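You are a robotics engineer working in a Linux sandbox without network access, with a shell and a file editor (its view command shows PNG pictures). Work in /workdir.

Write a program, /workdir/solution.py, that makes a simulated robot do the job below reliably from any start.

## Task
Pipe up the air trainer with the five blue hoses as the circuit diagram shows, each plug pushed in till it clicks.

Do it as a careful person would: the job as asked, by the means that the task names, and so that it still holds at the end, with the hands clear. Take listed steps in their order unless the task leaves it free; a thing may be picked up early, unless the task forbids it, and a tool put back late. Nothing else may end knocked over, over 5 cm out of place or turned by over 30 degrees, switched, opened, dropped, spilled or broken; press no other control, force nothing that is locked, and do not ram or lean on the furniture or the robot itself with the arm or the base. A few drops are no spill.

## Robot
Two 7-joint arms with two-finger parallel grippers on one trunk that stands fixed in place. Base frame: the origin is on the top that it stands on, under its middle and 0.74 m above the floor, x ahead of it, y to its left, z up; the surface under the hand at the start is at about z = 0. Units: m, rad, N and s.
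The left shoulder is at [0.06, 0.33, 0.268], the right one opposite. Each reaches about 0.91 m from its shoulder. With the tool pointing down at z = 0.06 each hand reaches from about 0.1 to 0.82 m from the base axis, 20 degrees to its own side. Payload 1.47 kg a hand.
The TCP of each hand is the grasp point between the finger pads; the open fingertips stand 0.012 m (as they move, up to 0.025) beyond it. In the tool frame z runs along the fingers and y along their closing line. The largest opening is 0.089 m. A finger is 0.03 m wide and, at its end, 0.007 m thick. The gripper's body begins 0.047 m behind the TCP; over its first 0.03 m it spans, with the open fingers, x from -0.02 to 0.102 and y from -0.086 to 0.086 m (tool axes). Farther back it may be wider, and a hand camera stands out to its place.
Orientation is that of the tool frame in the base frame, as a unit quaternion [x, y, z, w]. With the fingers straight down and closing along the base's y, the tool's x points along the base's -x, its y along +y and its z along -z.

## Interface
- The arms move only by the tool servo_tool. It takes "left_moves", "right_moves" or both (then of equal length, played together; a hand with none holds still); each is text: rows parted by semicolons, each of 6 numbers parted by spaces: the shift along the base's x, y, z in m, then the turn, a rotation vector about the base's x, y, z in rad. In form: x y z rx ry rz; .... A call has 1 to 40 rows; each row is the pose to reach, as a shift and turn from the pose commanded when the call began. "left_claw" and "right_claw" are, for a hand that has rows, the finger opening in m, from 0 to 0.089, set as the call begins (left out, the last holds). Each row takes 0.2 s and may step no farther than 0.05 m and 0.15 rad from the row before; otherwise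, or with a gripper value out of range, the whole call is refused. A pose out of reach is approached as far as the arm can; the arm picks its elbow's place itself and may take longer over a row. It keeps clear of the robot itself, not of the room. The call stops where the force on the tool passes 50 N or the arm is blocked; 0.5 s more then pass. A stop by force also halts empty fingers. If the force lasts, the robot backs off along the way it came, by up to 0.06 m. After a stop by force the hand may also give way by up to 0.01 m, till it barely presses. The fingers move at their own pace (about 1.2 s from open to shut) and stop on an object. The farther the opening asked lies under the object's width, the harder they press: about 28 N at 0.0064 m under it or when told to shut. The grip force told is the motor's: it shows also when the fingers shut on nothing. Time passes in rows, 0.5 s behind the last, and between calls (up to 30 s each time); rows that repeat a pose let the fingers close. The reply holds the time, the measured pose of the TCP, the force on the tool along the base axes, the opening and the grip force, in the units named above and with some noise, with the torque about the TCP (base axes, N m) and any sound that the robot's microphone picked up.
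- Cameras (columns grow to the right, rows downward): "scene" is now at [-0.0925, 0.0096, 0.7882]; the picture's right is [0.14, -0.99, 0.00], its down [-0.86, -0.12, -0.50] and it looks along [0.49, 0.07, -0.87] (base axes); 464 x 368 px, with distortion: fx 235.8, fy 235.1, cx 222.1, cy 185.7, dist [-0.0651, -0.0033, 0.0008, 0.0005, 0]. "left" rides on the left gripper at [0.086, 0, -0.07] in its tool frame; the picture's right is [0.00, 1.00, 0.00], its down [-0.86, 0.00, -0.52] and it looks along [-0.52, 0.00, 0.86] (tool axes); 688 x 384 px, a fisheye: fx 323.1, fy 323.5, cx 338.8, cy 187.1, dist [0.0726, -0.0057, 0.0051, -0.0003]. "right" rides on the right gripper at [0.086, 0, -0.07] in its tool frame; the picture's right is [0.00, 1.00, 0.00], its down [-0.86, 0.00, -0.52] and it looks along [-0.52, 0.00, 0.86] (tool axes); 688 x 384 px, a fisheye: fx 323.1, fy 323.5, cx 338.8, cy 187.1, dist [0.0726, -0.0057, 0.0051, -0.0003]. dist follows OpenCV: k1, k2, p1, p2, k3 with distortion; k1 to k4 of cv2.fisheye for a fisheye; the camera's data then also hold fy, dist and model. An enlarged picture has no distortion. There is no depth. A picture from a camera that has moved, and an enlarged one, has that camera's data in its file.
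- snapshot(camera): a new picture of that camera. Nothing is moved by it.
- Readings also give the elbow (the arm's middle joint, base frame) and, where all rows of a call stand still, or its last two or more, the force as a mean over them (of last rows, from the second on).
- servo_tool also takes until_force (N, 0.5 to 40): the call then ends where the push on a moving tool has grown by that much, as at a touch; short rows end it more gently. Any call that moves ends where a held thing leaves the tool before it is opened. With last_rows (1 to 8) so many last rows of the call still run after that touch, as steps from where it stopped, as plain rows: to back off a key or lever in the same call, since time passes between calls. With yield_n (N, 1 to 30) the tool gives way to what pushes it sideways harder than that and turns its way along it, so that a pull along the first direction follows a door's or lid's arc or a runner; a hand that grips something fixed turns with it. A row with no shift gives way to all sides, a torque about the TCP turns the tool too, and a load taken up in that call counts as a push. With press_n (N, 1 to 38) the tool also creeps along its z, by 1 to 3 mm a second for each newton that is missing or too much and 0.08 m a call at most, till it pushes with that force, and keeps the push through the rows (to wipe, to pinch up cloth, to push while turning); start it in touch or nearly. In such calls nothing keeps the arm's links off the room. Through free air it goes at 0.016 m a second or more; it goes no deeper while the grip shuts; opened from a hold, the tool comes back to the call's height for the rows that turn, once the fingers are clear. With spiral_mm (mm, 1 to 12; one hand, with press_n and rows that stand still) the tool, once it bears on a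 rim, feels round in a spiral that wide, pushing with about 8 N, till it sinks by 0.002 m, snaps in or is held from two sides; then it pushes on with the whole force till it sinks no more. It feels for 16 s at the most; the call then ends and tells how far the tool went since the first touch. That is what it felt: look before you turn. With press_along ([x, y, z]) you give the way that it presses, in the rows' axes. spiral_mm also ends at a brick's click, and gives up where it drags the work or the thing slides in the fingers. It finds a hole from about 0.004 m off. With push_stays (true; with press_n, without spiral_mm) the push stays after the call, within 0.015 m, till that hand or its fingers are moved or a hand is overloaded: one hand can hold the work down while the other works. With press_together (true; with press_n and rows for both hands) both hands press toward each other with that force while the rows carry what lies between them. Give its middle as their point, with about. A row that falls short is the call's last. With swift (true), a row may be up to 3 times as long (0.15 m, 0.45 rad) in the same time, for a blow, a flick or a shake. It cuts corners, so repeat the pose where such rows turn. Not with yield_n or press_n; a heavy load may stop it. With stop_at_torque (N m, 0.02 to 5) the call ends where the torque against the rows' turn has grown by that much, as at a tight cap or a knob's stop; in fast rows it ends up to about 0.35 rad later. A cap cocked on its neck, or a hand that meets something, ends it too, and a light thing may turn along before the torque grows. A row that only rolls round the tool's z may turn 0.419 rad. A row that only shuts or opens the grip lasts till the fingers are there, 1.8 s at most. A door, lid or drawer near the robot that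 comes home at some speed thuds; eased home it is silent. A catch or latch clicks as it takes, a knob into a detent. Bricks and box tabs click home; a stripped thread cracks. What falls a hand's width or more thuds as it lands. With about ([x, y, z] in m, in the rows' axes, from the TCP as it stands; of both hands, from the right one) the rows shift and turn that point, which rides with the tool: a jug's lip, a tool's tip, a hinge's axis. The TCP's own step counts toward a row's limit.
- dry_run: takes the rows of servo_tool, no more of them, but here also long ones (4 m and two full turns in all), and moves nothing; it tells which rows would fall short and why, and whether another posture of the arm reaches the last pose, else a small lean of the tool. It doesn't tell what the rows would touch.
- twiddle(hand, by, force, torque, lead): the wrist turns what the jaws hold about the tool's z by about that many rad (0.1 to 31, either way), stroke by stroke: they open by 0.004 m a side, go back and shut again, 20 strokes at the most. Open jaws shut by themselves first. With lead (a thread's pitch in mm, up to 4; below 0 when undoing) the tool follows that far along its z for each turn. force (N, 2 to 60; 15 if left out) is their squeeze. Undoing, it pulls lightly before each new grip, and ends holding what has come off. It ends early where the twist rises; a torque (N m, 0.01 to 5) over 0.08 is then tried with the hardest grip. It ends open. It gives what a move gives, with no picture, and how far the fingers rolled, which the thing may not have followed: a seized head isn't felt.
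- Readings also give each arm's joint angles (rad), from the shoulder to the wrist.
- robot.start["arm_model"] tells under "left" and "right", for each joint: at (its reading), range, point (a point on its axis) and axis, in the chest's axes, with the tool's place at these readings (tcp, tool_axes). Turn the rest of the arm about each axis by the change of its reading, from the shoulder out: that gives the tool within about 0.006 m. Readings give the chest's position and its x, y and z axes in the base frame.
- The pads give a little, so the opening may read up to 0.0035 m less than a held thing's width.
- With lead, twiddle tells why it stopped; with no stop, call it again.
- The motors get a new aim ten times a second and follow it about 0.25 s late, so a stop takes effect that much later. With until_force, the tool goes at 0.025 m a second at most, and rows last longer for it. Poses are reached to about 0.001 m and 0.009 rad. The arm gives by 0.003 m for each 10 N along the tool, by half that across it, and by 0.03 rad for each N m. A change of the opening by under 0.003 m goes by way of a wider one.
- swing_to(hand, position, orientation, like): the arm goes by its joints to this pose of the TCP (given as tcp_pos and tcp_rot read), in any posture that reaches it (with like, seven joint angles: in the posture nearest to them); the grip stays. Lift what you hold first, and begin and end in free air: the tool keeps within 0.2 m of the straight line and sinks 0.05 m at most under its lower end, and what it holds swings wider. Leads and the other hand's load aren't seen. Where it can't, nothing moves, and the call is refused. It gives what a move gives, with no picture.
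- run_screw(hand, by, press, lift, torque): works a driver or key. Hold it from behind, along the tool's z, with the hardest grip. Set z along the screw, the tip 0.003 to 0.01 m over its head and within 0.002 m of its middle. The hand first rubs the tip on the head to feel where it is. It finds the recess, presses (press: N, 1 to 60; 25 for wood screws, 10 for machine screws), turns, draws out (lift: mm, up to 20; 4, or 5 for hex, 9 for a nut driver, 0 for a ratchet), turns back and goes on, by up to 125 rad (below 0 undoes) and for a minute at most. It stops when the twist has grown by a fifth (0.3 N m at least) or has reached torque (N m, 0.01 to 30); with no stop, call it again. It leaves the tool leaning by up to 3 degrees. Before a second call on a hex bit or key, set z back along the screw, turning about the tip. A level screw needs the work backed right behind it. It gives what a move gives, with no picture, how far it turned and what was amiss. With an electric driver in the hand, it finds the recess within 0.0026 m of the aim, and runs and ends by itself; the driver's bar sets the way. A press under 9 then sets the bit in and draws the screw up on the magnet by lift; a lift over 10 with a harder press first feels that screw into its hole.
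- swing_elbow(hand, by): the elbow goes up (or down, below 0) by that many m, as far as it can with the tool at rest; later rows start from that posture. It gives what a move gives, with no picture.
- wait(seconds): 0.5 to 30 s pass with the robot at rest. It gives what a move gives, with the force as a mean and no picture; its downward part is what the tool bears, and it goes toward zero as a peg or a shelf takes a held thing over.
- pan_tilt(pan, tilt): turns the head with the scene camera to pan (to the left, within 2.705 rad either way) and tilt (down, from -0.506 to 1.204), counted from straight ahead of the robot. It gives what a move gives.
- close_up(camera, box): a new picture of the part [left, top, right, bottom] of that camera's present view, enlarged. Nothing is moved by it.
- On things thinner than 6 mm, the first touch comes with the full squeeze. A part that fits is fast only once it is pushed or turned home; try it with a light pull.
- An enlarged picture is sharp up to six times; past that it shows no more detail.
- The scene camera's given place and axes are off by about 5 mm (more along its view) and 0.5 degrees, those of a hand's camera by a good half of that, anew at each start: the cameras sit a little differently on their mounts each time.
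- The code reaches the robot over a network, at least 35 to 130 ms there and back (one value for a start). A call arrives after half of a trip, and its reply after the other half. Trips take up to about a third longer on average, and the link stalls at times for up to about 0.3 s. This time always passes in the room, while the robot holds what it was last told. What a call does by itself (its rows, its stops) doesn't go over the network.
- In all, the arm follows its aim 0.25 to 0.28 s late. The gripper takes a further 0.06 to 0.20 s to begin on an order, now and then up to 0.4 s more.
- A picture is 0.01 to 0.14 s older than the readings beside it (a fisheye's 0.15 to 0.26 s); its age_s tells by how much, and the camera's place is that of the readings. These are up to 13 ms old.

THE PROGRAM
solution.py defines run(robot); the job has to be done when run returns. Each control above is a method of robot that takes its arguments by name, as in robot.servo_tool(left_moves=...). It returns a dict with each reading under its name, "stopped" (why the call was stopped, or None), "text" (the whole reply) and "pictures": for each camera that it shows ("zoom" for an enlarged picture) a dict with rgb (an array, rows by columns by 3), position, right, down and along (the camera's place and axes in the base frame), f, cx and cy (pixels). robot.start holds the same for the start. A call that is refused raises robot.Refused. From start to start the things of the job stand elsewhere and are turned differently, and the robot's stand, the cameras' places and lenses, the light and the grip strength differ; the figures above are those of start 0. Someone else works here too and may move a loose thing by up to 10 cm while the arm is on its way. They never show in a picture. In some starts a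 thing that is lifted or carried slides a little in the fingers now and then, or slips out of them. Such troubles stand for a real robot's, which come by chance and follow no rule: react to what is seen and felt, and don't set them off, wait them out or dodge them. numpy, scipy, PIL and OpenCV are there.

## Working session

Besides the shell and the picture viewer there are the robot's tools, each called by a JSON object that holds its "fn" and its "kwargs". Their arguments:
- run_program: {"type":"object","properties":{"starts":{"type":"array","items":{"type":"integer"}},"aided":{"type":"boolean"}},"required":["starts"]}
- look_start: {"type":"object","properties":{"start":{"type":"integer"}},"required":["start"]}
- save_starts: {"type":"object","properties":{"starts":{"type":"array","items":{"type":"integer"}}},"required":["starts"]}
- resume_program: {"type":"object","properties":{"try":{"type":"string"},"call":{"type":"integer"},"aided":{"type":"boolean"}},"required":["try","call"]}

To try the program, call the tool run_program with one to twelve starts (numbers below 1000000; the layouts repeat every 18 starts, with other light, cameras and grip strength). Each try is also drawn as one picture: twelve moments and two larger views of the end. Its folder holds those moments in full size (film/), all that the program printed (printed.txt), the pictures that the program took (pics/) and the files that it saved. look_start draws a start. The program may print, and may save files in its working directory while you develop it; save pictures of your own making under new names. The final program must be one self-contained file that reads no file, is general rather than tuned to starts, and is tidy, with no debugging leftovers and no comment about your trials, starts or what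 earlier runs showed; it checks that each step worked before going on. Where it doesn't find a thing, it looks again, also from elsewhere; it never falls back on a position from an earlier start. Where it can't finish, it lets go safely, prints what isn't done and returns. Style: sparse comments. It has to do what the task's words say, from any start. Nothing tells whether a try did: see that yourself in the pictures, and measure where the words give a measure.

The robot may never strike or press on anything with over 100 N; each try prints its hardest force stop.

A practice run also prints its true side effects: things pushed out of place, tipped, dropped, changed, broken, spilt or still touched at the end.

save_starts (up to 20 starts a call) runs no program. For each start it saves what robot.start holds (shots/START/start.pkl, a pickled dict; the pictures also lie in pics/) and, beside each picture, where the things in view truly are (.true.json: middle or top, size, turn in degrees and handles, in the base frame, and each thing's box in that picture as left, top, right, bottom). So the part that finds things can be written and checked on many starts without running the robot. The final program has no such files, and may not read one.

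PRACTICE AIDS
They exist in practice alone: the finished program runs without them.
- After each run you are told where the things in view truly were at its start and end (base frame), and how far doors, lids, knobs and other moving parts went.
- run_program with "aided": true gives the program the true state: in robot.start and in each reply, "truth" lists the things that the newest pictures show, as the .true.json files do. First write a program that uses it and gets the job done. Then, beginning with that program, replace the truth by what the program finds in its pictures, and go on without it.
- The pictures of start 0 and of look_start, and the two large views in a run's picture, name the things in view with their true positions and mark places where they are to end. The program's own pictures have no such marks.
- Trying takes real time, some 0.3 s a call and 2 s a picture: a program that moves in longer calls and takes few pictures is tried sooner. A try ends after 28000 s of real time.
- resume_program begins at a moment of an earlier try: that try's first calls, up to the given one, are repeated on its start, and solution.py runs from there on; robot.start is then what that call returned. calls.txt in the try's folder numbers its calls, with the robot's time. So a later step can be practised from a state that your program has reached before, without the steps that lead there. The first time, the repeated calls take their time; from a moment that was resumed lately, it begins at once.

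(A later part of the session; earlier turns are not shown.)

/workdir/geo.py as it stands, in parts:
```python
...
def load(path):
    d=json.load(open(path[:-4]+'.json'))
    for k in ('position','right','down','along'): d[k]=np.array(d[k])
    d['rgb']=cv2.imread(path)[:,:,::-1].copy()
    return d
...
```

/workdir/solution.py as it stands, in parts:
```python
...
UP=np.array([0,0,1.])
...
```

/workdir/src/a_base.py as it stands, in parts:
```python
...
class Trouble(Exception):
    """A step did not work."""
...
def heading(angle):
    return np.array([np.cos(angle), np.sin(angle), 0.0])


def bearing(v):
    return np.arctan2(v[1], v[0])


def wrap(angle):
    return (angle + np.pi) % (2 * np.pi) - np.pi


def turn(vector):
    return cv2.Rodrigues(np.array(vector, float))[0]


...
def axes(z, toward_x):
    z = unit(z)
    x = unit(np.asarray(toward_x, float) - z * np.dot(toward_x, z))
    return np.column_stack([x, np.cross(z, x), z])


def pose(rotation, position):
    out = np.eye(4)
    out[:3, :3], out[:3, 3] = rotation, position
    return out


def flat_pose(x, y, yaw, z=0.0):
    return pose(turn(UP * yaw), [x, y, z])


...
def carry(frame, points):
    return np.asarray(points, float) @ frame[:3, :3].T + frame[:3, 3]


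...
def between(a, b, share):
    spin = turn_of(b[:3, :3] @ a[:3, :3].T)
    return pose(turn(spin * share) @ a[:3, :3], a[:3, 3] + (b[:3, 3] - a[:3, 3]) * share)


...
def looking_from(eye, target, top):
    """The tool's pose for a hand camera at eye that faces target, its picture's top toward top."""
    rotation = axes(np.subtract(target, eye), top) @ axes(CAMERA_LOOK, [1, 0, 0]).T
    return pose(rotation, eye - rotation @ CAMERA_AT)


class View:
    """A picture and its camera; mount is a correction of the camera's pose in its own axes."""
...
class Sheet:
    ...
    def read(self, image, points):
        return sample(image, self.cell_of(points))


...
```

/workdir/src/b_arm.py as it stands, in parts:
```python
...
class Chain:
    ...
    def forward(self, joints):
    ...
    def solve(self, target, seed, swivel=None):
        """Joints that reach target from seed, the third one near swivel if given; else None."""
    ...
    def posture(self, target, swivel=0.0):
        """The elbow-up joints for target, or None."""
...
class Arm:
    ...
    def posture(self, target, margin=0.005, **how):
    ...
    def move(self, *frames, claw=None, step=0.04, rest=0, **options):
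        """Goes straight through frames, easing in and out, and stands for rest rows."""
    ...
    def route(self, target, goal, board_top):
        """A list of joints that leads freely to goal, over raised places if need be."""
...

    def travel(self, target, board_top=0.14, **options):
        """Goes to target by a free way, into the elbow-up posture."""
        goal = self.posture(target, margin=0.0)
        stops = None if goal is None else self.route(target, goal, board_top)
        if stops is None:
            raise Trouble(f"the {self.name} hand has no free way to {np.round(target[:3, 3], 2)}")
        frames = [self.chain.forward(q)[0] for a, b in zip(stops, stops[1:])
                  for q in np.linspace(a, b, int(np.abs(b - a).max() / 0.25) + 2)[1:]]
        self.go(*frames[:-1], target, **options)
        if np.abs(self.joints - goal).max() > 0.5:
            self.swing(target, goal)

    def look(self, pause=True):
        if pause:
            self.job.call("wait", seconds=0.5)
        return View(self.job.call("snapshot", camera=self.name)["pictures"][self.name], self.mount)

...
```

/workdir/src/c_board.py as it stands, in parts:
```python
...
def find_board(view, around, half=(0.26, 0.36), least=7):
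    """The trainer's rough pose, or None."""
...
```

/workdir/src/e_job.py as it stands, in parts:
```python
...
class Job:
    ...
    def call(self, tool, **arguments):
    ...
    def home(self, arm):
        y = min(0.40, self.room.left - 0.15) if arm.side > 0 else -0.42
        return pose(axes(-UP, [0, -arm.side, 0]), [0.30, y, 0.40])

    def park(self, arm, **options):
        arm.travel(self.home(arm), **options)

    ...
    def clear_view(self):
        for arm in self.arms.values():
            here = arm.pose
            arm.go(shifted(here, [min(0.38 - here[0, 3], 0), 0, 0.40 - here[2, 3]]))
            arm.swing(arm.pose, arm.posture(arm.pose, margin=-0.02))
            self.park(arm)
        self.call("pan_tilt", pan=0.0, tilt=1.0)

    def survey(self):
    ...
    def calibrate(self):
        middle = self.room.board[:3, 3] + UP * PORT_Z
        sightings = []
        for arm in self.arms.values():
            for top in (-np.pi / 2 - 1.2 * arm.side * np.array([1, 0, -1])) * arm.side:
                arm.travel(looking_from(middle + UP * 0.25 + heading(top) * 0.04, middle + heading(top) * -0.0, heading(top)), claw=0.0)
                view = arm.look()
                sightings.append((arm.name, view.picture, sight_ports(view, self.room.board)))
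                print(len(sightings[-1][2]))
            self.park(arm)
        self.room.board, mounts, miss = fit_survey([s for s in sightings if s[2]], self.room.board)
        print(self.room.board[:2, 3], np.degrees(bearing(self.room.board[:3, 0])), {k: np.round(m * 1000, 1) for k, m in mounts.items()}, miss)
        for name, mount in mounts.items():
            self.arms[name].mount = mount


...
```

```bash
cd /workdir && cat exp.py t1.py lib0.py; cat survey.py; ls shots/0 shots/0/pics; cat shots/0/pics/*scene.true.json | head -c 3500; nproc
```

```text
def run(robot):
    job=Job(robot); print(np.round([job.room.near,job.room.far,job.room.right,job.room.left],3))
    job.survey()
    r=job.room
    print(np.round([r.near,r.far,r.right,r.left],3), r.card[:2,3], np.degrees(bearing(r.card[:3,0])), job.wiring)
    for arm in job.arms.values():
        edge=r.left if arm.side>0 else r.right
        for x,dy in ((0.27,0.14),(0.45,0.18)):
            eye=np.array([x,edge-arm.side*dy,0.36])
            try:
                arm.travel(looking_from(eye,eye*[1,1,0]+[0,0,0],[0,arm.side,0]),claw=0.0)
                arm.look()
                print(arm.name,arm.joints)
            except Trouble as e: print(e)
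        job.park(arm)
import pickle,time
for f in ('a_base','b_arm','c_board','e_job'): exec(open(f'src/{f}.py').read())
class R: pass
for s in range(18):
    r=R(); r.start=pickle.load(open(f'shots/{s}/start.pkl','rb'))
    job=Job(r); m=job.room
    t=time.time()
    out=[]
    for arm in job.arms.values():
        here=arm.pose; T=shifted(here, [min(0.38 - here[0, 3], 0), 0, 0.40 - here[2, 3]])
        q=arm.posture(T,margin=-0.02); qh=arm.posture(job.home(arm))
        out.append((None if q is None else (q[[2,6]]-arm.joints[[2,6]]).round(1).tolist(), None if qh is None else qh.round(1).tolist(), round(arm.clearance(arm.joints),3)))
    print(s,np.round([m.near,m.far,m.right,m.left],3),round(m.left-m.right,3),out,round(time.time()-t,2))
import numpy as np, cv2
from scipy.spatial.transform import Rotation as Rot
UP=np.array([0,0,1.])
def unit(v):
    v=np.asarray(v,float); return v/np.linalg.norm(v)
def frame(z,x):
    z=unit(z); x=unit(np.asarray(x,float)-z*np.dot(x,z)); return np.c_[x,np.cross(z,x),z]
def rot(v): return Rot.from_rotvec(v).as_matrix()
def rv(R): return Rot.from_matrix(R).as_rotvec()
class Kin:
    def __init__(s,m,chest=(0,0,0.268)):
        s.at=np.array(m['at']); s.rng=np.array(m['range']); s.pt=np.array(m['point'])+chest
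        s.ax=np.array([unit(a) for a in m['axis']]); s.tcp=np.array(m['tcp'])+chest
        s.R=Rot.from_matrix(np.array(m['tool_axes']).T).as_matrix()
    def fk(s,q):
        R=np.eye(3); t=np.zeros(3); P=[];A=[]
        for i in range(7):
            P.append(R@s.pt[i]+t); A.append(R@s.ax[i])
            r=cv2.Rodrigues(s.ax[i]*(q[i]-s.at[i]))[0]
            t=t+R@(s.pt[i]-r@s.pt[i]); R=R@r
        return R@s.tcp+t,R@s.R,np.array(P),np.array(A)
    def ik(s,p,R,q0,j3=0.):
        q=np.array(q0,float)
        for it in range(80):
            tp,tR,P,A=s.fk(q)
            e=np.r_[p-tp,0.3*cv2.Rodrigues(R@tR.T)[0].ravel()]
            J=np.r_[np.cross(A,tp-P).T,0.3*A.T]
            Ji=J.T@np.linalg.inv(J@J.T+1e-4*np.eye(6))
            n=np.zeros(7); n[2]=0.5*(j3-q[2]) if it<60 else 0
            d=Ji@e+n-Ji@J@n
            q=np.clip(q+d*min(1,0.4/(np.abs(d).max()+1e-9)),s.rng[:,0]+0.08,s.rng[:,1]-0.08)
            if np.abs(d).max()<1e-4: break
        return q if np.linalg.norm(e)<1e-3 else None
    def best(s,p,R,near,j3=0.):
        az=np.arctan2(p[1]-s.pt[0][1],p[0]-s.pt[0][0])*s.ax[0][2]
        out=[]
        for j7 in (-2,0,2):
            q=s.ik(np.array(p,float),R,[az,0,0,2,0,1.2,j7],j3)
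            if q is not None: out.append(q)
        return min(out,key=lambda q:np.abs(q-near).sum()) if out else None
class Bot:
    def __init__(s,robot):
        s.r=robot; s.last=robot.start
        s.kin={h:Kin(robot.start.get('arm_model',AM)[h]) for h in ('left','right')}
    def pos(s,h): return np.array(s.last[h+'_tcp_pos'])
    def R(s,h): return Rot.from_quat(s.last[h+'_tcp_rot']).as_matrix()
    def q(s,h): return np.array(s.last[h+'_joint angles'])
    def note(s,r,h,tag):
        s.last=r
        keys=('time_s','left_','right_','chest','head')
        extra=[l for l in r['text'].split('\n') if not l.startswith(keys) and 'joints allow' not in l and l!=r['stopped']]
        print(tag,h,r['time_s'],r[h+'_tcp_pos'],'F',r[h+'_ft_force'],'T',r[h+'_torque'],'w',r[h+'_grip_width'],r[h+'_grip_force'],(r['stopped'] or '')[:70],extra)
        return r
    def move(s,h,p=None,R=None,claw=None,step=0.04,hold=0,**kw):
        d=np.zeros(3) if p is None else np.asarray(p)-s.pos(h)
        w=np.zeros(3) if R is None else rv(R@s.R(h).T)
        n=int(max(1,np.ceil(np.linalg.norm(d)/step),np.ceil(np.linalg.norm(w)/0.13)))
        rows=[np.r_[d,w]*min(1,(i+1)/n) for i in range(n+hold)]
        a={h+'_moves':';'.join(' '.join('%.5f'%v for v in r) for r in rows)}
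        if claw is not None: a[h+'_claw']=claw
        return s.note(s.r.servo_tool(**a,**kw),h,'move')
    def swing(s,h,p,R,j3=0.):
        q=s.kin[h].best(p,R,s.q(h),j3)
        if q is None: print('no like')
        kw={} if q is None else {'like':[float(v) for v in q]}
        return s.note(s.r.swing_to(hand=h,position=[float(v) for v in p],orientation=Rot.from_matrix(R).as_quat().tolist(),**kw),h,'swing')
    def snap(s,c): return s.r.snapshot(camera=c)['pictures'][c]
    def zoom(s,c,box): return s.r.close_up(camera=c,box=[int(v) for v in box])['pictures']['zoom']
CAM=np.array([0.086,0,-0.07]); LOOK=unit([-0.516,0,0.856])
def view_pose(eye,along,up):
    Rc=frame(along,up); Rt=frame(LOOK,[1,0,0])
    R=Rc@Rt.T
    return np.array(eye)-R@CAM,R
PORTS={'cA':(75,80),'cB':(75,-70),'mB':(0,-115),'mA':(0,-65),'mP':(0,-15),'mX':(0,35),'P1':(0,135),'P2':(-50,135),'bA':(-75,5),'bP':(-75,50)}
def port0(n):
    return np.array([0.3283,0.1284,0.058])+rot([0,0,np.radians(13.55)])@np.r_[PORTS[n],0]*0.001
AM={'left': {'at': [0.6264, -0.4859, -0.31433, 2.34415, -0.15202, 1.26606, -2.74942], 'range': [[-3.05433, 3.05433], [-2.02458, 2.05949], [-3.05433, 3.05433], [-0.05236, 3.15905], [-3.05433, 3.05433], [-1.65806, 3.10669], [-3.05433, 3.05433]], 'point': [[0.06, 0.33, 0.0], [0.06, 0.33, 0.0], [-0.0508, 0.4102, 0.2591], [-0.0056, 0.3975, 0.2824], [0.3221, 0.2746, 0.2528], [0.3221, 0.2746, 0.2528], [0.3923, 0.2455, 0.1558]], 'axis': [[0.0, 0.0, -1.0], [0.5862, 0.8102, 0.0], [0.3783, -0.2737, -0.8843], [0.336, 0.9307, -0.1444], [-0.8815, 0.3647, 0.3], [0.3824, 0.924, 0.0], [0.0, 0.0, 1.0]], 'slides': [False, False, False, False, False, False, False], 'tcp': [0.3923, 0.2455, 0.006], 'tool_axes': [[-1.0, 0.0002, 0.0], [0.0002, 1.0, 0.0], [0.0, 0.0, -1.0]]}, 'right': {'at': [1.45543, -0.32376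, -0.90199, 2.13105, -0.26826, 1.22732, -2.46947], 'range': [[-3.05433, 3.05433], [-2.02458, 2.05949], [-3.05433, 3.05433], [-0.05236, 3.15905], [-3.05433, 3.05433], [-1.65806, 3.10669], [-3.05433, 3.05433]], 'point': [[0.06, -0.33, 0.0], [0.06, -0.33, 0.0], [0.0493, -0.4226, 0.2778], [0.0937, -0.3967, 0.2882], [0.3786, -0.1964, 0.2432], [0.3786, -0.1964, 0.2432], [0.4381, -0.1491, 0.1462]], 'axis': [[0.0, 0.0, 1.0], [-0.9933, 0.1152, 0.0], [-0.0367, -0.3161, 0.948], [-0.5303, 0.8102, 0.2496], [0.737, 0.5861, -0.3367], [-0.6224, 0.7827, 0.0], [0.0, 0.0, -1.0]], 'slides': [False, False, False, False, False, False, False], 'tcp': [0.4381, -0.1491, -0.0036], 'tool_axes': [[-1.0, 0.0002, 0.0], [0.0002, 1.0, 0.0], [0.0, 0.0, -1.0]]}}
from geo import *
import glob
from scipy.optimize import least_squares
from scipy.spatial.transform import Rotation as Rot
from scipy.ndimage import map_coordinates
def blue(rgb):
    f=rgb.astype(np.float32); return (f[...,2]-f[...,0])/(f[...,2]+f[...,0]+30)
def ring(r0,r1,res,n=21):
    y,x=np.mgrid[-n:n+1,-n:n+1]*res; r=np.hypot(x,y); k=((r>=r0)&(r<r1)).astype(np.float32); return k/k.sum()
def detect(p,z=0.056):
    res=0.0005
    im=top(p,z,0.18,0.48,-0.08,0.34,res); b=blue(im)
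    quads=[]
    y,x=np.mgrid[-21:22,-21:22]
    for a in range(6):
        k=ring(0.0042,0.0062,res)*(np.floor((np.arctan2(y,x)+np.pi)/(np.pi/3))%6==a); quads.append(cv2.filter2D(b,-1,(k/k.sum()).astype(np.float32)))
    s=np.min(quads,0)-cv2.filter2D(b,-1,ring(0,0.003,res))
    pk=(s==cv2.dilate(s,np.ones((31,31))))&(s>0.1)
    out=[]
    B=blue(p['rgb'])
    for i,j in zip(*np.nonzero(pk)):
        c=np.array([0.48-i*res,0.34-j*res,z])
        for it in range(3):
            an=np.linspace(0,2*np.pi,36,endpoint=False); rr=np.arange(0.002,0.0056,0.00005)
            D=np.c_[np.cos(an),np.sin(an),0*an]
            uv=project(p,c+D[:,None]*rr[None,:,None])
            v=map_coordinates(B,[uv[...,1],uv[...,0]],order=1)
            g=np.maximum(np.gradient(v,axis=1),0)**2
            r=(g*rr).sum(1)/g.sum(1)
            A=np.c_[D[:,:2],np.ones(36)]
            sol=np.linalg.lstsq(A,r,rcond=None)[0]
            c[:2]+=sol[:2]
        out.append((c,sol[2],np.std(A@sol-r),s[i,j]))
    return out
fs=sorted(glob.glob('runs/005_start0/pics/*zoom.png'))
obs=[];pts=[];P=[]
for k,f in enumerate(fs):
    p=load(f);P.append(p)
    for c,r,e,s in detect(p):
        if e>0.0002: continue
        j=[i for i,q in enumerate(pts) if np.linalg.norm(q[:2]-c[:2])<0.015]
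        if not j: pts.append(c); j=[len(pts)-1]
        obs.append((k,j[0],project(p,c),r,s))
print(len(obs),len(pts),np.mean([o[3] for o in obs]),np.round(sorted(o[4] for o in obs)[:10],2))
def corr(p,x):
    A=axes(p); q=dict(p); q['position']=p['position']+A@x[:3]; B=A@Rot.from_rotvec(x[3:6]).as_matrix()
    q['right'],q['down'],q['along']=B.T; return q
def res(x):
    X=x[12:].reshape(-1,3); Q=[corr(p,x[0:6] if k<8 else x[6:12]) for k,p in enumerate(P)]
    return np.r_[np.concatenate([project(Q[k],X[j])-uv for k,j,uv,_,_ in obs]),x[:12]*1]
s=least_squares(res,np.r_[np.zeros(12),np.ravel(pts)],loss='soft_l1',f_scale=0.5,x_scale=1e-3)
print('rms',np.sqrt(np.mean(s.fun**2)),np.median(np.abs(s.fun)),'cam',np.round(s.x[:12]*1000,2))
print(np.round(np.sqrt(np.diag(np.linalg.inv(s.jac.T@s.jac)))[:15]*1000*0.3,2))
X=s.x[12:].reshape(-1,3)
row=X[np.argsort(X[:,1])]
for yaw in (14.0,):
    R=Rot.from_euler('z',yaw,degrees=True).as_matrix()
    for j,x in enumerate(X): print(j,np.round(x,4),np.round((x-[0.329,0.129,0])@R*1000,2),sum(o[1]==j for o in obs))
shots/0:
pics
start.pkl

shots/0/pics:
000_left.json
000_left.png
000_left.true.json
000_right.json
000_right.png
000_right.true.json
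000_scene.json
000_scene.png
000_scene.true.json
{"time_s": 0.0, "things": [{"name": "air hose", "centre": [0.314, 0.615, 0.003], "corners": [[0.38, 0.631, 0.002], [0.234, 0.637, 0.006], [0.232, 0.601, 0.006], [0.379, 0.592, 0.002]], "top_z": 0.006, "box": [72, 163, 97, 196]}, {"name": "hose plug", "centre": [0.211, 0.602, 0.006], "size": [0.012, 0.01, 0.04], "yaw": 87.0, "tilt": 90, "foot_top_z": [0.0, 0.012], "box": [74, 196, 81, 206]}, {"name": "hose plug", "centre": [0.213, 0.638, 0.006], "size": [0.012, 0.01, 0.04], "yaw": -93.0, "tilt": 90, "foot_top_z": [0.0, 0.012], "box": [66, 194, 73, 204]}, {"name": "air hose", "centre": [0.413, 0.539, 0.003], "corners": [[0.48, 0.548, 0.002], [0.335, 0.57, 0.006], [0.329, 0.534, 0.006], [0.474, 0.51, 0.002]], "top_z": 0.006, "box": [97, 146, 124, 177]}, {"name": "hose plug", "centre": [0.309, 0.538, 0.006], "size": [0.012, 0.01, 0.04], "yaw": 81.0, "tilt": 90, "foot_top_z": [0.0, 0.012]}, {"name": "hose plug", "centre": [0.314, 0.573, 0.006], "size": [0.012, 0.01, 0.04], "yaw": -99.0, "tilt": 90, "foot_top_z": [0.0, 0.012]}, {"name": "air hose", "centre": [0.345, -0.418, 0.003], "corners": [[0.413, -0.431, 0.002], [0.41, -0.397, 0.002], [0.271, -0.395, 0.006], [0.258, -0.428, 0.006]], "top_z": 0.006, "box": [339, 186, 358, 224]}, {"name": "hose plug", "centre": [0.238, -0.42, 0.006], "size": [0.012, 0.01, 0.04], "yaw": 68.0, "tilt": 90, "foot_top_z": [0.0, 0.012], "box": [352, 224, 357, 234]}, {"name": "hose plug", "centre": [0.252, -0.387, 0.006], "size": [0.012, 0.01, 0.04], "yaw": -112.0, "tilt": 90, "foot_top_z": [0.0, 0.012], "box": [342, 219, 347, 229]}, {"name": "air hose", "centre": [0.504, -0.419, 0.003], "corners": [[0.572, -0.409, 0.002], [0.555, -0.374, 0.002], [0.423, -0.437, 0.006], [0.438, -0.47, 0.006]], "top_z":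 0.006, "box": [332, 154, 360, 185]}, {"name": "hose plug", "centre": [0.419, -0.479, 0.006], "size": [0.012, 0.01, 0.04], "yaw": 115.0, "tilt": 90, "foot_top_z": [0.0, 0.012]}, {"name": "hose plug", "centre": [0.404, -0.446, 0.006], "size": [0.012, 0.01, 0.04], "yaw": -67.0, "tilt": 90, "foot_top_z": [0.0, 0.012], "box": [351, 185, 358, 195]}, {"name": "air hose", "centre": [0.582, -0.277, 0.003], "corners": [[0.628, -0.207, 0.006], [0.594, -0.194, 0.006], [0.541, -0.331, 0.002], [0.577, -0.344, 0.002]], "top_z": 0.006, "box": [291, 139, 326, 159]}, {"name": "hose plug", "centre": [0.602, -0.175, 0.006], "size": [0.012, 0.01, 0.04], "yaw": -21.0, "tilt": 90, "foot_top_z": [0.0, 0.012]}, {"name": "hose plug", "centre": [0.635, -0.188, 0.006], "size": [0.012, 0.01, 0.04], "yaw": 159.0, "tilt": 90, "foot_top_z": [0.0, 0.012]}, {"name": "air trainer", "centre": [0.329, 0.129, 0.029], "size": [0.34, 0.23, 0.058], "yaw": -76.0, "tilt": 0, "foot_top_z": [0.0, 0.058], "box": [159, 160, 255, 222]}]}2
```

View /workdir/start0/pics/000_scene.png

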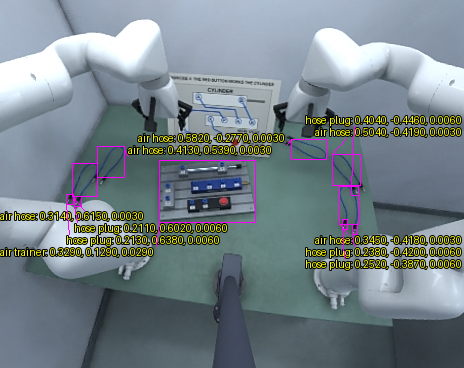

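```bash
cd /workdir && python3 - <<'E'
s=open('src/e_job.py').read()
s=s.replace("""            arm.swing(arm.pose, arm.posture(arm.pose, margin=-0.02))
""","")
a=s.index("            for top in (-np.pi"); b=s.index("                view = arm.look()")
s=s[:a]+"""            out = bearing(middle - arm.chain.shoulder)
            for height, swing in ((0.30, 1.5), (0.19, 0.0), (0.24, -1.3)):
                top = heading(out + swing * arm.side)
                eye = middle + UP * height
                arm.travel(looking_from(eye, middle - top * 0.2 * height, top), claw=0.0)
"""+s[b:]
open('src/e_job.py','w').write(s)
E
cat > exp.py <<'E'


def run(robot):
    job=Job(robot); print(np.round([job.room.near,job.room.far,job.room.right,job.room.left],3))
    job.survey()
    r=job.room
    print(np.round([r.near,r.far,r.right,r.left],3), r.card[:2,3], np.degrees(bearing(r.card[:3,0])), job.wiring)
    for arm in job.arms.values():
        edge=r.left if arm.side>0 else r.right
        for x,dy in ((0.25,0.2),(0.48,0.22)):
            eye=np.array([x,edge-arm.side*dy,0.38])
            try:
                arm.travel(looking_from(eye,eye*[1,1,0]+[0,0,0],[0,arm.side,0]),claw=0.0)
                arm.look()
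                print(arm.name,arm.joints)
            except Trouble as e: print(e)
        job.park(arm)
    import pickle
    pickle.dump({'mounts':{n:a.mount for n,a in job.arms.items()},'board':r.board,'card':r.card,'table':[r.near,r.far,r.right,r.left]},open('survey.pkl','wb'))
E
cat > build.sh <<'E'
#!/bin/bash
cat src/[a-e]_*.py ${1:-src/f_run.py} > solution.py && python3 -m py_compile solution.py
E
chmod +x build.sh; ./build.sh exp.py
```

```text
(no output)
```

{"fn": "run_program", "kwargs": {"starts": [0,7]}}

```text
start 0: the program crashed; ended at 25 s after 15 calls; force stops 0; side effects: none; picture: runs/008_start0/film.png
truly, at the start (base frame, m): air hose middle [0.314, 0.615, 0.003]; hose plug middle [0.211, 0.602, 0.006], turned 87.0 degrees; hose plug middle [0.213, 0.638, 0.006], turned -93.0 degrees; air hose middle [0.413, 0.539, 0.003]; hose plug middle [0.309, 0.538, 0.006], turned 81.0 degrees; hose plug middle [0.314, 0.573, 0.006], turned -99.0 degrees; air hose middle [0.345, -0.418, 0.003]; hose plug middle [0.238, -0.42, 0.006], turned 68.0 degrees; hose plug middle [0.252, -0.387, 0.006], turned -112.0 degrees; air hose middle [0.504, -0.419, 0.003]; hose plug middle [0.419, -0.479, 0.006], turned 115.0 degrees; hose plug middle [0.404, -0.446, 0.006], turned -67.0 degrees; air hose middle [0.582, -0.277, 0.003]; hose plug middle [0.602, -0.175, 0.006], turned -21.0 degrees; hose plug middle [0.635, -0.188, 0.006], turned 159.0 degrees; air trainer middle [0.329, 0.129, 0.029], turned -76.0 degrees
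truly, at the end (base frame, m): air hose middle [0.314, 0.615, 0.003]; hose plug middle [0.211, 0.602, 0.006], turned 87.0 degrees; hose plug middle [0.213, 0.638, 0.006], turned -93.0 degrees; air hose middle [0.413, 0.539, 0.003]; hose plug middle [0.309, 0.538, 0.006], turned 81.0 degrees; hose plug middle [0.314, 0.573, 0.006], turned -99.0 degrees; air hose middle [0.345, -0.418, 0.003]; hose plug middle [0.238, -0.42, 0.006], turned 68.0 degrees; hose plug middle [0.252, -0.387, 0.006], turned -112.0 degrees; air hose middle [0.504, -0.419, 0.003]; hose plug middle [0.419, -0.479, 0.006], turned 115.0 degrees; hose plug middle [0.404, -0.446, 0.006], turned -67.0 degrees; air hose middle [0.582, -0.277, 0.003]; hose plug middle [0.602, -0.175, 0.006], turned -21.0 degrees; hose plug middle [0.635, -0.188, 0.006], turned 159.0 degrees; red air button middle [0.265, 0.052, 0.052], slid to -0.0 (shut 0.0, open 0.003)
truly, parts that move: red air button slides from 0 (shut) to 3 (open) mm: -0 at the start, -0 to -0 on the way, -0 at the end
[-0.066  0.734 -0.5    0.688]
10
Traceback (most recent call last):
  File "solution.py", line 692, in run
    job.survey()
    ~~~~~~~~~~^^
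  File "solution.py", line 663, in survey
    self.calibrate()
    ~~~~~~~~~~~~~~^^
  File "solution.py", line 673, in calibrate
    arm.travel(looking_from(eye, middle - top * 0.2 * height, top), claw=0.0)
    ~~~~~~~~~~^^^^^^^^^^^^^^^^^^^^^^^^^^^^^^^^^^^^^^^^^^^^^^^^^^^^^^^^^^^^^^^
  File "solution.py", line 432, in travel
    raise Trouble(f"the {self.name} hand has no free way to {np.round(target[:3, 3], 2)}")
<run_path>.Trouble: the left hand has no free way to [0.28 0.17 0.15]

start 7: the program crashed; ended at 27 s after 14 calls; force stops 0; side effects: none; picture: runs/008_start7/film.png
truly, at the start (base frame, m): air hose middle [0.221, 0.47, 0.003]; hose plug middle [0.128, 0.518, 0.006], turned 55.0 degrees; hose plug middle [0.15, 0.547, 0.006], turned 52.0 degrees; air hose middle [0.273, 0.466, 0.005]; hose plug middle [0.18, 0.424, 0.006], turned -75.0 degrees; hose plug middle [0.167, 0.455, 0.006], turned 90.0 degrees; air hose middle [0.184, -0.449, 0.003]; hose plug middle [0.08, -0.459, 0.006], turned 86.0 degrees; hose plug middle [0.083, -0.423, 0.006], turned -94.0 degrees; air hose middle [0.185, -0.579, 0.003]; hose plug middle [0.081, -0.584, 0.006], turned 83.0 degrees; hose plug middle [0.085, -0.548, 0.006], turned -97.0 degrees; air hose middle [0.461, -0.398, 0.003]; hose plug middle [0.453, -0.295, 0.006], turned -5.0 degrees; hose plug middle [0.489, -0.298, 0.006], turned 174.0 degrees; circuit diagram middle [0.503, -0.039, 0.133], turned -88.0 degrees
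truly, at the end (base frame, m): air hose middle [0.221, 0.47, 0.003]; hose plug middle [0.128, 0.518, 0.006], turned 55.0 degrees; hose plug middle [0.15, 0.547, 0.006], turned 52.0 degrees; air hose middle [0.273, 0.466, 0.005]; hose plug middle [0.18, 0.424, 0.006], turned -75.0 degrees; hose plug middle [0.167, 0.455, 0.006], turned 90.0 degrees; air hose middle [0.184, -0.449, 0.003]; hose plug middle [0.08, -0.459, 0.006], turned 86.0 degrees; hose plug middle [0.083, -0.423, 0.006], turned -94.0 degrees; air hose middle [0.185, -0.579, 0.003]; hose plug middle [0.081, -0.584, 0.006], turned 83.0 degrees; hose plug middle [0.085, -0.548, 0.006], turned -97.0 degrees; air hose middle [0.461, -0.398, 0.003]; hose plug middle [0.453, -0.295, 0.006], turned -5.0 degrees; hose plug middle [0.489, -0.298, 0.006], turned 174.0 degrees
[-0.162  0.642 -0.616  0.58 ]
Traceback (most recent call last):
  File "solution.py", line 692, in run
    job.survey()
    ~~~~~~~~~~^^
  File "solution.py", line 663, in survey
    self.calibrate()
    ~~~~~~~~~~~~~~^^
  File "solution.py", line 673, in calibrate
    arm.travel(looking_from(eye, middle - top * 0.2 * height, top), claw=0.0)
    ~~~~~~~~~~^^^^^^^^^^^^^^^^^^^^^^^^^^^^^^^^^^^^^^^^^^^^^^^^^^^^^^^^^^^^^^^
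  File "solution.py", line 432, in travel
    raise Trouble(f"the {self.name} hand has no free way to {np.round(target[:3, 3], 2)}")
<run_path>.Trouble: the left hand has no free way to [ 0.16 -0.01  0.26]
```

```bash
cd /workdir && cat > sim0.py <<'E'
import pickle,time,json,glob
for f in sorted(glob.glob('src/[a-e]_*.py')): exec(open(f).read())
class R: pass
def truth(s):
    T={}
    out=[]
    for c in ('scene','left','right'):
        for t in json.load(open(f'shots/{s}/pics/000_{c}.true.json'))['things']:
            if not any(o['name']==t['name'] and o['centre']==t['centre'] for o in out): out.append(t)
    return out
def setup(s):
    r=R(); r.start=pickle.load(open(f'shots/{s}/start.pkl','rb'))
    job=Job(r); m=job.room; job.readings=dict(r.start)
    th=truth(s)
    b=[t for t in th if t['name']=='air trainer']
    c=[t for t in th if t['name']=='circuit diagram']
    mid=(m.left+m.right)/2
    m.board=flat_pose(*b[0]['centre'][:2],wrap(np.radians(b[0]['yaw']+90))) if b else find_board(View(r.start['pictures']['scene']),(0.3,mid),least=4)
    m.card=flat_pose(c[0]['centre'][0]-0.0945,c[0]['centre'][1],0) if c else flat_pose(m.far-0.23,mid,0)
    for a in job.arms.values(): put(a,job.home(a))
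    return job,th
def put(a,T,q=None):
    q=a.chain.posture(T) if q is None else q
    a.job.readings[a.name+'_joint angles']=q; a.job.readings[a.name+'_tcp_pos']=T[:3,3]; a.job.readings[a.name+'_tcp_rot']=Rotation.from_matrix(T[:3,:3]).as_quat()
E
cat > t1.py <<'E'
exec(open('sim0.py').read())
for s in range(18):
    job,th=setup(s); m=job.room
    if m.board is None: print(s,'no board'); continue
    middle=m.board[:3,3]+UP*PORT_Z
    for arm in job.arms.values():
        out = bearing(middle - arm.chain.shoulder)
        line=''
        for h in (0.3,0.24,0.19):
            for sw in np.arange(-2.5,2.6,0.5):
                top = heading(out + sw * arm.side)
                T=looking_from(middle+UP*h, middle - top * 0.2 * h, top)
                q=arm.chain.posture(T)
                line+='-' if q is None else ('#' if arm.posture(T,0.015) is not None else 'c')
            line+=' '
        print(s,arm.name[0],middle[:2].round(2),round(m.card[0,3]-middle[0],2),line)
E
python3 t1.py
```

```text
0 l [0.33 0.13] 0.18 ########### ########### #####-##### 
0 r [0.33 0.13] 0.18 #########cc ##########c ########### 
1 no board
2 l [0.32 0.  ] 0.19 ########### ########### ########### 
2 r [0.32 0.  ] 0.19 ########### ########### ########### 
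3 l [ 0.3  -0.01] 0.19 ########### ########### ########### 
3 r [ 0.3  -0.01] 0.19 ########### ########### ########### 
4 no board
5 no board
6 l [ 0.28 -0.05] 0.23 ########### ########### ########### 
6 r [ 0.28 -0.05] 0.23 ########### ########### ########### 
7 no board
8 no board
9 no board
10 l [0.31 0.05] 0.2 ########### ########### ########### 
10 r [0.31 0.05] 0.2 ########### ########### ########### 
11 no board
12 l [ 0.33 -0.03] 0.18 ########### ########### ########### 
12 r [ 0.33 -0.03] 0.18 ########### ########### ########### 
13 no board
14 no board
15 no board
16 no board
17 no board
```

```bash
cd /workdir && cat > t1.py <<'E'
exec(open('sim0.py').read())
job,th=setup(0); m=job.room
middle=m.board[:3,3]+UP*PORT_Z
arm=job.arms['left']; out = bearing(middle - arm.chain.shoulder)
for sw in (-0.2,-0.1,0,0.1,0.2):
    top=heading(out+sw); h=0.19
    T=looking_from(middle+UP*h, middle - top * 0.2 * h, top)
    print(arm.chain.posture(T))
    c=arm.chain
    seed = np.array([out * c.axes[0][2], -0.3, 0, 2.2, 0, 1.2, 0])
    print('  ',c.solve(T,seed,0.0), c.solve(T,seed), carry(T,[0,0,-0.2]))
print(c.points,c.axes,c.limits)
E
python3 t1.py
```

```text
[ 0.55183712 -0.91239982 -0.00385599  3.07627952  0.15617688  0.65199216
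 -0.40104985]
   [ 0.5514356  -0.91238983 -0.00328165  3.07626166  0.15690343  0.6520468
 -0.40152624] [ 6.35085227e-01 -9.17610826e-01 -1.24378177e-01  3.07820432e+00
  1.53518015e-03  6.46177260e-01 -2.99651204e-01] [0.24577004 0.22213555 0.34124453]
[ 0.59728681 -0.93189263 -0.00364839  3.08841578  0.07736495  0.64470822
 -0.20058535]
   [ 0.59770858 -0.93189938 -0.00426994  3.08842593  0.07655175  0.64467851
 -0.20005363] [ 6.37118115e-01 -9.33194385e-01 -6.28146674e-02  3.08888251e+00
  2.61356019e-04  6.43308345e-01 -1.50525796e-01] [0.2368878  0.21336113 0.34124453]
None
   None None [0.22892592 0.2037438  0.34124453]
[ 0.68503347 -0.93188462  0.00357386  3.0883986  -0.07748713  0.64468739
  0.20027232]
   [ 0.68457403 -0.93189223  0.00425102  3.08840971 -0.07660138  0.64465533
  0.1996933 ] [ 6.45331885e-01 -9.33201537e-01  6.25453910e-02  3.08887049e+00
 -6.34795970e-04  6.43312455e-01  1.50374075e-01] [0.22196394 0.19337965 0.34124453]
[ 0.73046409 -0.91238376  0.00381839  3.07624626 -0.15626665  0.65194808
  0.40072255]
   [ 0.73084334 -0.91237415  0.00327582  3.07622937 -0.15695286  0.65199943
  0.4011724 ] [ 6.47367737e-01 -9.17624162e-01  1.24113485e-01  3.07818029e+00
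 -1.90712363e-03  6.46185157e-01  2.99502239e-01] [0.21607144 0.18237225 0.34124453]
[[ 0.060166    0.329788    0.268     ]
 [ 0.060166    0.329788    0.268     ]
 [-0.05061796  0.41001016  0.5271    ]
 [-0.0054205   0.39730112  0.5504    ]
 [ 0.32225492  0.27433558  0.5208    ]
 [ 0.32225492  0.27433558  0.5208    ]
 [ 0.3924491   0.24522154  0.4238    ]] [[ 0.          0.         -1.        ]
 [ 0.58634607  0.81006069  0.        ]
 [ 0.37824354 -0.27377442 -0.88429599]
 [ 0.33619457  0.93065614 -0.14440362]
 [-0.88140576  0.36486748  0.29999275]
 [ 0.3825837   0.92392086  0.        ]
 [ 0.          0.          1.        ]] [[-2.98433  2.98433]
 [-1.95458  1.98949]
 [-2.98433  2.98433]
 [ 0.01764  3.08905]
 [-2.98433  2.98433]
 [-1.58806  3.03669]
 [-2.98433  2.98433]]
```

```bash
cd /workdir && python3 - <<'E'
s=open('src/b_arm.py').read()
a=s.index("    def travel(self"); b=s.index("        frames = [self.chain.forward(q)[0] for a, b")
s=s[:a]+'''    def travel(self, *targets, board_top=0.14, margin=0.0, **options):
        """Goes to the first of the targets that has a free way, into the elbow-up posture."""
        for target in targets:
            goal = self.posture(target, margin)
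            stops = None if goal is None else self.route(target, goal, board_top)
            if stops:
                break
        else:
            raise Trouble(f"the {self.name} hand has no free way to {np.round(targets[0][:3, 3], 2)}")
'''+s[b:]
open('src/b_arm.py','w').write(s)
s=open('src/e_job.py').read()
a=s.index("            for height, swing"); b=s.index("                view = arm.look()")
s=s[:a]+"""            for height, swing in ((0.30, 1.7), (0.19, 0.0), (0.24, -1.5)):
                tops = [heading(out + (swing + extra) * arm.side) for extra in (0, -0.4, 0.4, -0.8, 0.8, -1.2)]
                arm.travel(*[looking_from(middle + UP * height + top * aside, middle - top * 0.2 * height, top)
                             for top in tops for aside in (0, 0.05)], margin=0.02, claw=0.0)
"""+s[b:]
open('src/e_job.py','w').write(s)
E
./build.sh exp.py
```

```text
(no output)
```

{"fn": "run_program", "kwargs": {"starts": [0,7]}}

```text
start 0: the program ran to its end; ended at 114 s after 57 calls; force stops 0; side effects: none; picture: runs/009_start0/film.png
truly, at the start (base frame, m): air hose middle [0.314, 0.615, 0.003]; hose plug middle [0.211, 0.602, 0.006], turned 87.0 degrees; hose plug middle [0.213, 0.638, 0.006], turned -93.0 degrees; air hose middle [0.413, 0.539, 0.003]; hose plug middle [0.309, 0.538, 0.006], turned 81.0 degrees; hose plug middle [0.314, 0.573, 0.006], turned -99.0 degrees; air hose middle [0.345, -0.418, 0.003]; hose plug middle [0.238, -0.42, 0.006], turned 68.0 degrees; hose plug middle [0.252, -0.387, 0.006], turned -112.0 degrees; air hose middle [0.504, -0.419, 0.003]; hose plug middle [0.419, -0.479, 0.006], turned 115.0 degrees; hose plug middle [0.404, -0.446, 0.006], turned -67.0 degrees; air hose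 middle [0.582, -0.277, 0.003]; hose plug middle [0.602, -0.175, 0.006], turned -21.0 degrees; hose plug middle [0.635, -0.188, 0.006], turned 159.0 degrees; air trainer middle [0.329, 0.129, 0.029], turned -76.0 degrees
truly, at the end (base frame, m): air hose middle [0.314, 0.615, 0.003]; hose plug middle [0.211, 0.602, 0.006], turned 87.0 degrees; hose plug middle [0.213, 0.638, 0.006], turned -93.0 degrees; air hose middle [0.413, 0.539, 0.003]; hose plug middle [0.309, 0.538, 0.006], turned 81.0 degrees; hose plug middle [0.314, 0.573, 0.006], turned -99.0 degrees; air hose middle [0.345, -0.418, 0.003]; hose plug middle [0.238, -0.42, 0.006], turned 68.0 degrees; hose plug middle [0.252, -0.387, 0.006], turned -112.0 degrees; air hose middle [0.504, -0.419, 0.003]; hose plug middle [0.419, -0.479, 0.006], turned 115.0 degrees; hose plug middle [0.404, -0.446, 0.006], turned -67.0 degrees; air hose middle [0.582, -0.277, 0.003]; hose plug middle [0.602, -0.175, 0.006], turned -21.0 degrees; hose plug middle [0.635, -0.188, 0.006], turned 159.0 degrees
truly, parts that move: red air button slides from 0 (shut) to 3 (open) mm: -0 at the start, -0 to -0 on the way, -0 at the end
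[-0.066  0.734 -0.5    0.688]
10
8
9
10
8
6
[0.32826825 0.12845384] 13.398842356536838 {'left': array([-0.5,  2.5, -3.4, -1.4,  2. , -1.5]), 'right': array([-1.4,  0.3,  3.1, -7.6,  1. ,  2.8])} 0.13895765944065086
[-0.066  0.734 -0.5    0.688] [0.50619576 0.10872644] 1.9298735218761132 [('cylinder B', 'main valve B'), ('cylinder A', 'main valve A'), ('main valve X', 'button valve A'), ('supply P1', 'main valve P'), ('supply P2', 'button valve P')]
left [ 2.000e-03 -1.087e+00  9.000e-03  2.770e+00 -5.360e-01  1.478e+00
  1.635e+00]
left [-0.063 -0.173  0.093  2.166 -0.571  1.222  1.815]
right [ 0.742 -0.707  0.052  2.527 -0.346  1.707  2.368]
right [ 0.557  0.    -0.086  1.943 -0.483  1.484  2.15 ]

start 7: the program crashed; ended at 99 s after 48 calls; force stops 0; side effects: none; picture: runs/009_start7/film.png
truly, at the start (base frame, m): air hose middle [0.221, 0.47, 0.003]; hose plug middle [0.128, 0.518, 0.006], turned 55.0 degrees; hose plug middle [0.15, 0.547, 0.006], turned 52.0 degrees; air hose middle [0.273, 0.466, 0.005]; hose plug middle [0.18, 0.424, 0.006], turned -75.0 degrees; hose plug middle [0.167, 0.455, 0.006], turned 90.0 degrees; air hose middle [0.184, -0.449, 0.003]; hose plug middle [0.08, -0.459, 0.006], turned 86.0 degrees; hose plug middle [0.083, -0.423, 0.006], turned -94.0 degrees; air hose middle [0.185, -0.579, 0.003]; hose plug middle [0.081, -0.584, 0.006], turned 83.0 degrees; hose plug middle [0.085, -0.548, 0.006], turned -97.0 degrees; air hose middle [0.461, -0.398, 0.003]; hose plug middle [0.453, -0.295, 0.006], turned -5.0 degrees; hose plug middle [0.489, -0.298, 0.006], turned 174.0 degrees; circuit diagram middle [0.503, -0.039, 0.133], turned -88.0 degrees
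truly, at the end (base frame, m): air hose middle [0.221, 0.47, 0.003]; hose plug middle [0.128, 0.518, 0.006], turned 55.0 degrees; hose plug middle [0.15, 0.547, 0.006], turned 52.0 degrees; air hose middle [0.273, 0.466, 0.005]; hose plug middle [0.18, 0.424, 0.006], turned -75.0 degrees; hose plug middle [0.167, 0.455, 0.006], turned 90.0 degrees; air hose middle [0.184, -0.449, 0.003]; hose plug middle [0.08, -0.459, 0.006], turned 86.0 degrees; hose plug middle [0.083, -0.423, 0.006], turned -94.0 degrees; air hose middle [0.185, -0.579, 0.003]; hose plug middle [0.081, -0.584, 0.006], turned 83.0 degrees; hose plug middle [0.085, -0.548, 0.006], turned -97.0 degrees; air hose middle [0.461, -0.398, 0.003]; hose plug middle [0.453, -0.295, 0.006], turned -5.0 degrees; hose plug middle [0.489, -0.298, 0.006], turned 174.0 degrees
truly, parts that move: red air button slides from 0 (shut) to 3 (open) mm: -0 at the start, -0 to -0 on the way, -0 at the end
[-0.162  0.642 -0.616  0.58 ]
9
7
9
8
5
9
[0.20708171 0.00767674] -9.846956576459513 {'left': array([ 1.6,  0.8,  2.2, -4.2,  8.3, -5.8]), 'right': array([-0. , -2.9, -0.9, -2.5, -2.9,  4.9])} 0.16399383092848296
[-0.134  0.642 -0.616  0.58 ] [ 0.41588959 -0.04394211] 2.3590201148907872 [('cylinder B', 'main valve B'), ('cylinder A', 'main valve A'), ('main valve X', 'button valve A'), ('supply P1', 'main valve P'), ('supply P2', 'button valve P')]
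left [ 0.513 -0.923  0.033  2.656 -0.438  1.688  2.11 ]
left [ 0.398 -0.105 -0.101  2.072 -0.536  1.379  2.028]
Traceback (most recent call last):
  File "solution.py", line 707, in run
    job.park(arm)
    ~~~~~~~~^^^^^
  File "solution.py", line 641, in park
    arm.travel(self.home(arm), **options)
    ~~~~~~~~~~^^^^^^^^^^^^^^^^^^^^^^^^^^^
  File "solution.py", line 438, in travel
    self.go(*frames[:-1], target, **options)
    ~~~~~~~^^^^^^^^^^^^^^^^^^^^^^^^^^^^^^^^^
  File "solution.py", line 386, in go
    raise Trouble(f"the {self.name} hand ended {far:.3f} m and {angle:.2f} rad short ({stopped})")
<run_path>.Trouble: the left hand ended 0.024 m and 0.41 rad short (stopped in row 23 (left hand): the arm was blocked (forearm on something outside); the commanded pose is now the measured one)
```

```bash
cd /workdir && cat runs/009_start7/calls.txt | cut -c1-260 | tail -12; ls runs/009_start7 runs/009_start7/film runs/009_start7/pics | head -80
```

```text
37 74.3 s snapshot
38 78.3 s servo_tool
39 79.6 s swing_to
40 85.3 s servo_tool
41 86.7 s servo_tool
42 88.8 s swing_to
43 89.8 s wait
44 89.9 s snapshot
45 92.2 s servo_tool
46 93.2 s wait
47 93.3 s snapshot
48 98.9 s servo_tool
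runs/009_start7:
calls.txt
film
film.png
pics
printed.txt
solution.py

runs/009_start7/film:
00_0s.png
01_12s.png
02_19s.png
03_26s.png
04_27s.png
05_41s.png
06_48s.png
07_60s.png
08_71s.png
09_85s.png
10_92s.png
11_99s.png

runs/009_start7/pics:
000_left.json
000_left.png
000_right.json
000_right.png
000_scene.json
000_scene.png
014_scene.json
014_scene.png
015_scene.json
015_scene.png
016_zoom.json
016_zoom.png
017_scene.json
017_scene.png
018_zoom.json
018_zoom.png
023_left.json
023_left.png
028_left.json
028_left.png
032_left.json
032_left.png
039_right.json
039_right.png
043_right.json
043_right.png
048_right.json
048_right.png
057_left.json
057_left.png
061_left.json
061_left.png
```

View /workdir/runs/009_start7/film.png

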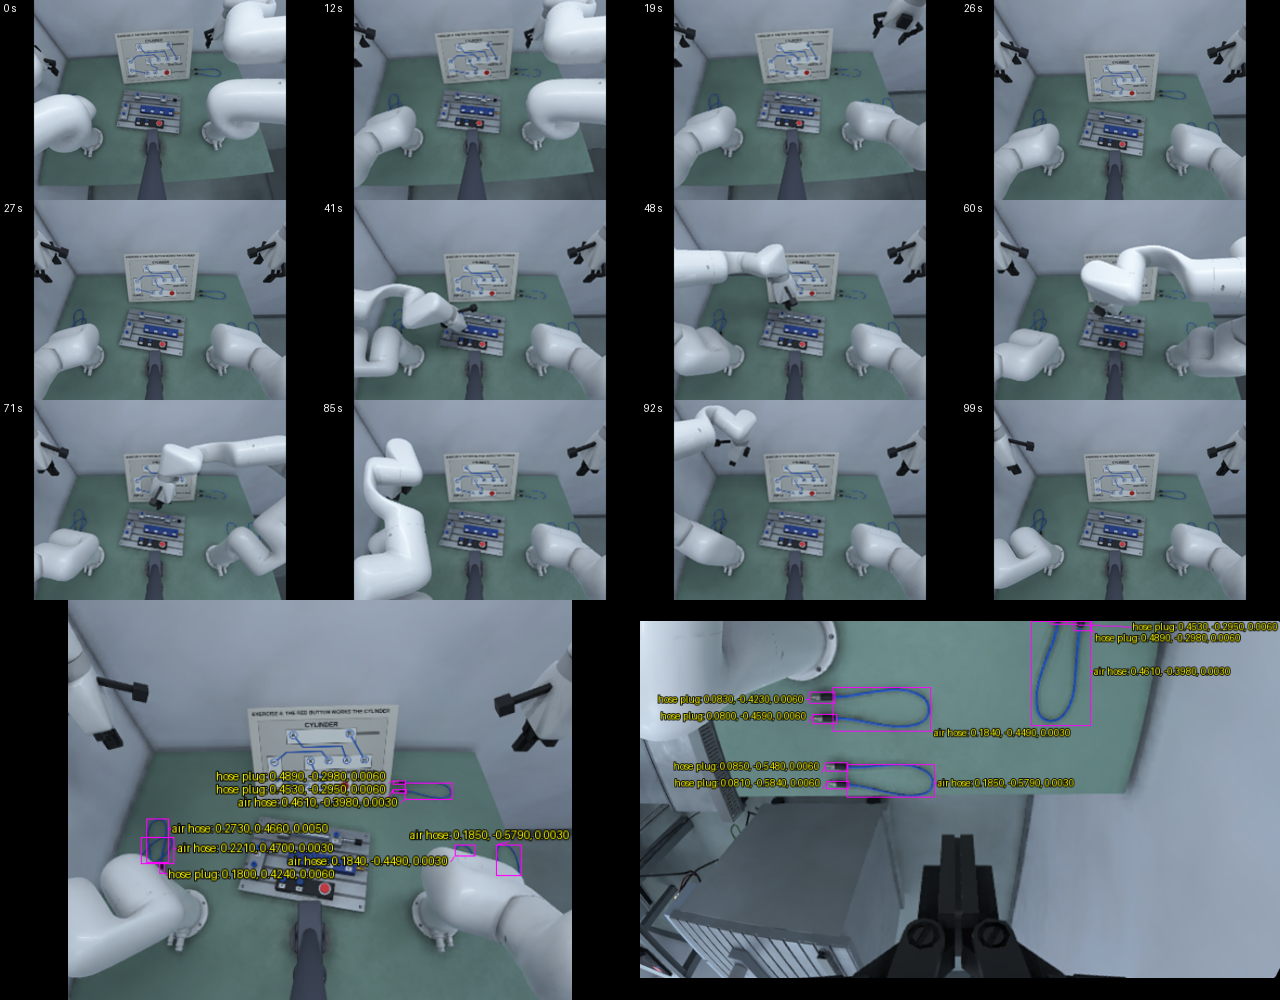

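```bash
cd /workdir && cat > exp2.py <<'E'


def run(robot):
    import pickle
    job=Job(robot); job.clear_view()
    log=[]
    def leg(arm,T,n=1):
        a=arm.pose
        for i in range(n):
            q0=arm.joints; p0=arm.pose; t0=job.readings['time_s']
            r=arm.move(between(a,T,(i+1)/n))
            log.append((arm.name,q0,p0,arm.joints,arm.pose,job.readings['time_s']-t0,r['stopped']))
    for arm in job.arms.values():
        s=arm.side
        h=job.home(arm)
        P=lambda x,y,z,yaw,tilt=0: pose(turn(UP*yaw*s)@turn([0,tilt,0])@axes(-UP,[1,0,0]),[x,y*s,z])
        leg(arm,P(0.33,0.3,0.4,0),4)
        leg(arm,P(0.33,0.3,0.4,1.57),4)
        job.call('wait',seconds=2); log.append((arm.name,log[-1][3],log[-1][4],arm.joints,arm.pose,2,None))
        leg(arm,P(0.33,0.3,0.4,0),1)
        leg(arm,P(0.33,0.3,0.4,-1.57),1)
        leg(arm,P(0.33,0.0,0.35,-1.57),3)
        leg(arm,P(0.33,0.0,0.35,-1.57,-0.7),3)
        leg(arm,P(0.33,0.1,0.35,-1.57,0.7),3)
        leg(arm,P(0.33,0.1,0.35,0,0),3)
        leg(arm,P(0.33,0.3,0.15,0,0),3)
        leg(arm,P(0.33,0.3,0.15,2.0,0),3)
        leg(arm,P(0.33,0.3,0.45,2.0,0),3)
        leg(arm,P(0.33,0.3,0.45,0.0,0),1)
        job.park(arm)
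    pickle.dump(log,open('log.pkl','wb'))
E
./build.sh exp2.py
```

```text
(no output)
```

{"fn": "run_program", "kwargs": {"starts": [0]}}

```text
start 0: the program ran to its end; ended at 151 s after 75 calls; force stops 0; side effects: none; picture: runs/010_start0/film.png
truly, at the start (base frame, m): air hose middle [0.314, 0.615, 0.003]; hose plug middle [0.211, 0.602, 0.006], turned 87.0 degrees; hose plug middle [0.213, 0.638, 0.006], turned -93.0 degrees; air hose middle [0.413, 0.539, 0.003]; hose plug middle [0.309, 0.538, 0.006], turned 81.0 degrees; hose plug middle [0.314, 0.573, 0.006], turned -99.0 degrees; air hose middle [0.345, -0.418, 0.003]; hose plug middle [0.238, -0.42, 0.006], turned 68.0 degrees; hose plug middle [0.252, -0.387, 0.006], turned -112.0 degrees; air hose middle [0.504, -0.419, 0.003]; hose plug middle [0.419, -0.479, 0.006], turned 115.0 degrees; hose plug middle [0.404, -0.446, 0.006], turned -67.0 degrees; air hose middle [0.582, -0.277, 0.003]; hose plug middle [0.602, -0.175, 0.006], turned -21.0 degrees; hose plug middle [0.635, -0.188, 0.006], turned 159.0 degrees; air trainer middle [0.329, 0.129, 0.029], turned -76.0 degrees
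truly, at the end (base frame, m): air hose middle [0.314, 0.615, 0.003]; hose plug middle [0.211, 0.602, 0.006], turned 87.0 degrees; hose plug middle [0.213, 0.638, 0.006], turned -93.0 degrees; air hose middle [0.413, 0.539, 0.003]; hose plug middle [0.309, 0.538, 0.006], turned 81.0 degrees; hose plug middle [0.314, 0.573, 0.006], turned -99.0 degrees; air hose middle [0.345, -0.418, 0.003]; hose plug middle [0.238, -0.42, 0.006], turned 68.0 degrees; hose plug middle [0.252, -0.387, 0.006], turned -112.0 degrees; air hose middle [0.504, -0.419, 0.003]; hose plug middle [0.419, -0.479, 0.006], turned 115.0 degrees; hose plug middle [0.404, -0.446, 0.006], turned -67.0 degrees; air hose middle [0.582, -0.277, 0.003]; hose plug middle [0.602, -0.175, 0.006], turned -21.0 degrees; hose plug middle [0.635, -0.188, 0.006], turned 159.0 degrees
truly, parts that move: red air button slides from 0 (shut) to 3 (open) mm: -0 at the start, -0 to -0 on the way, -0 at the end
```

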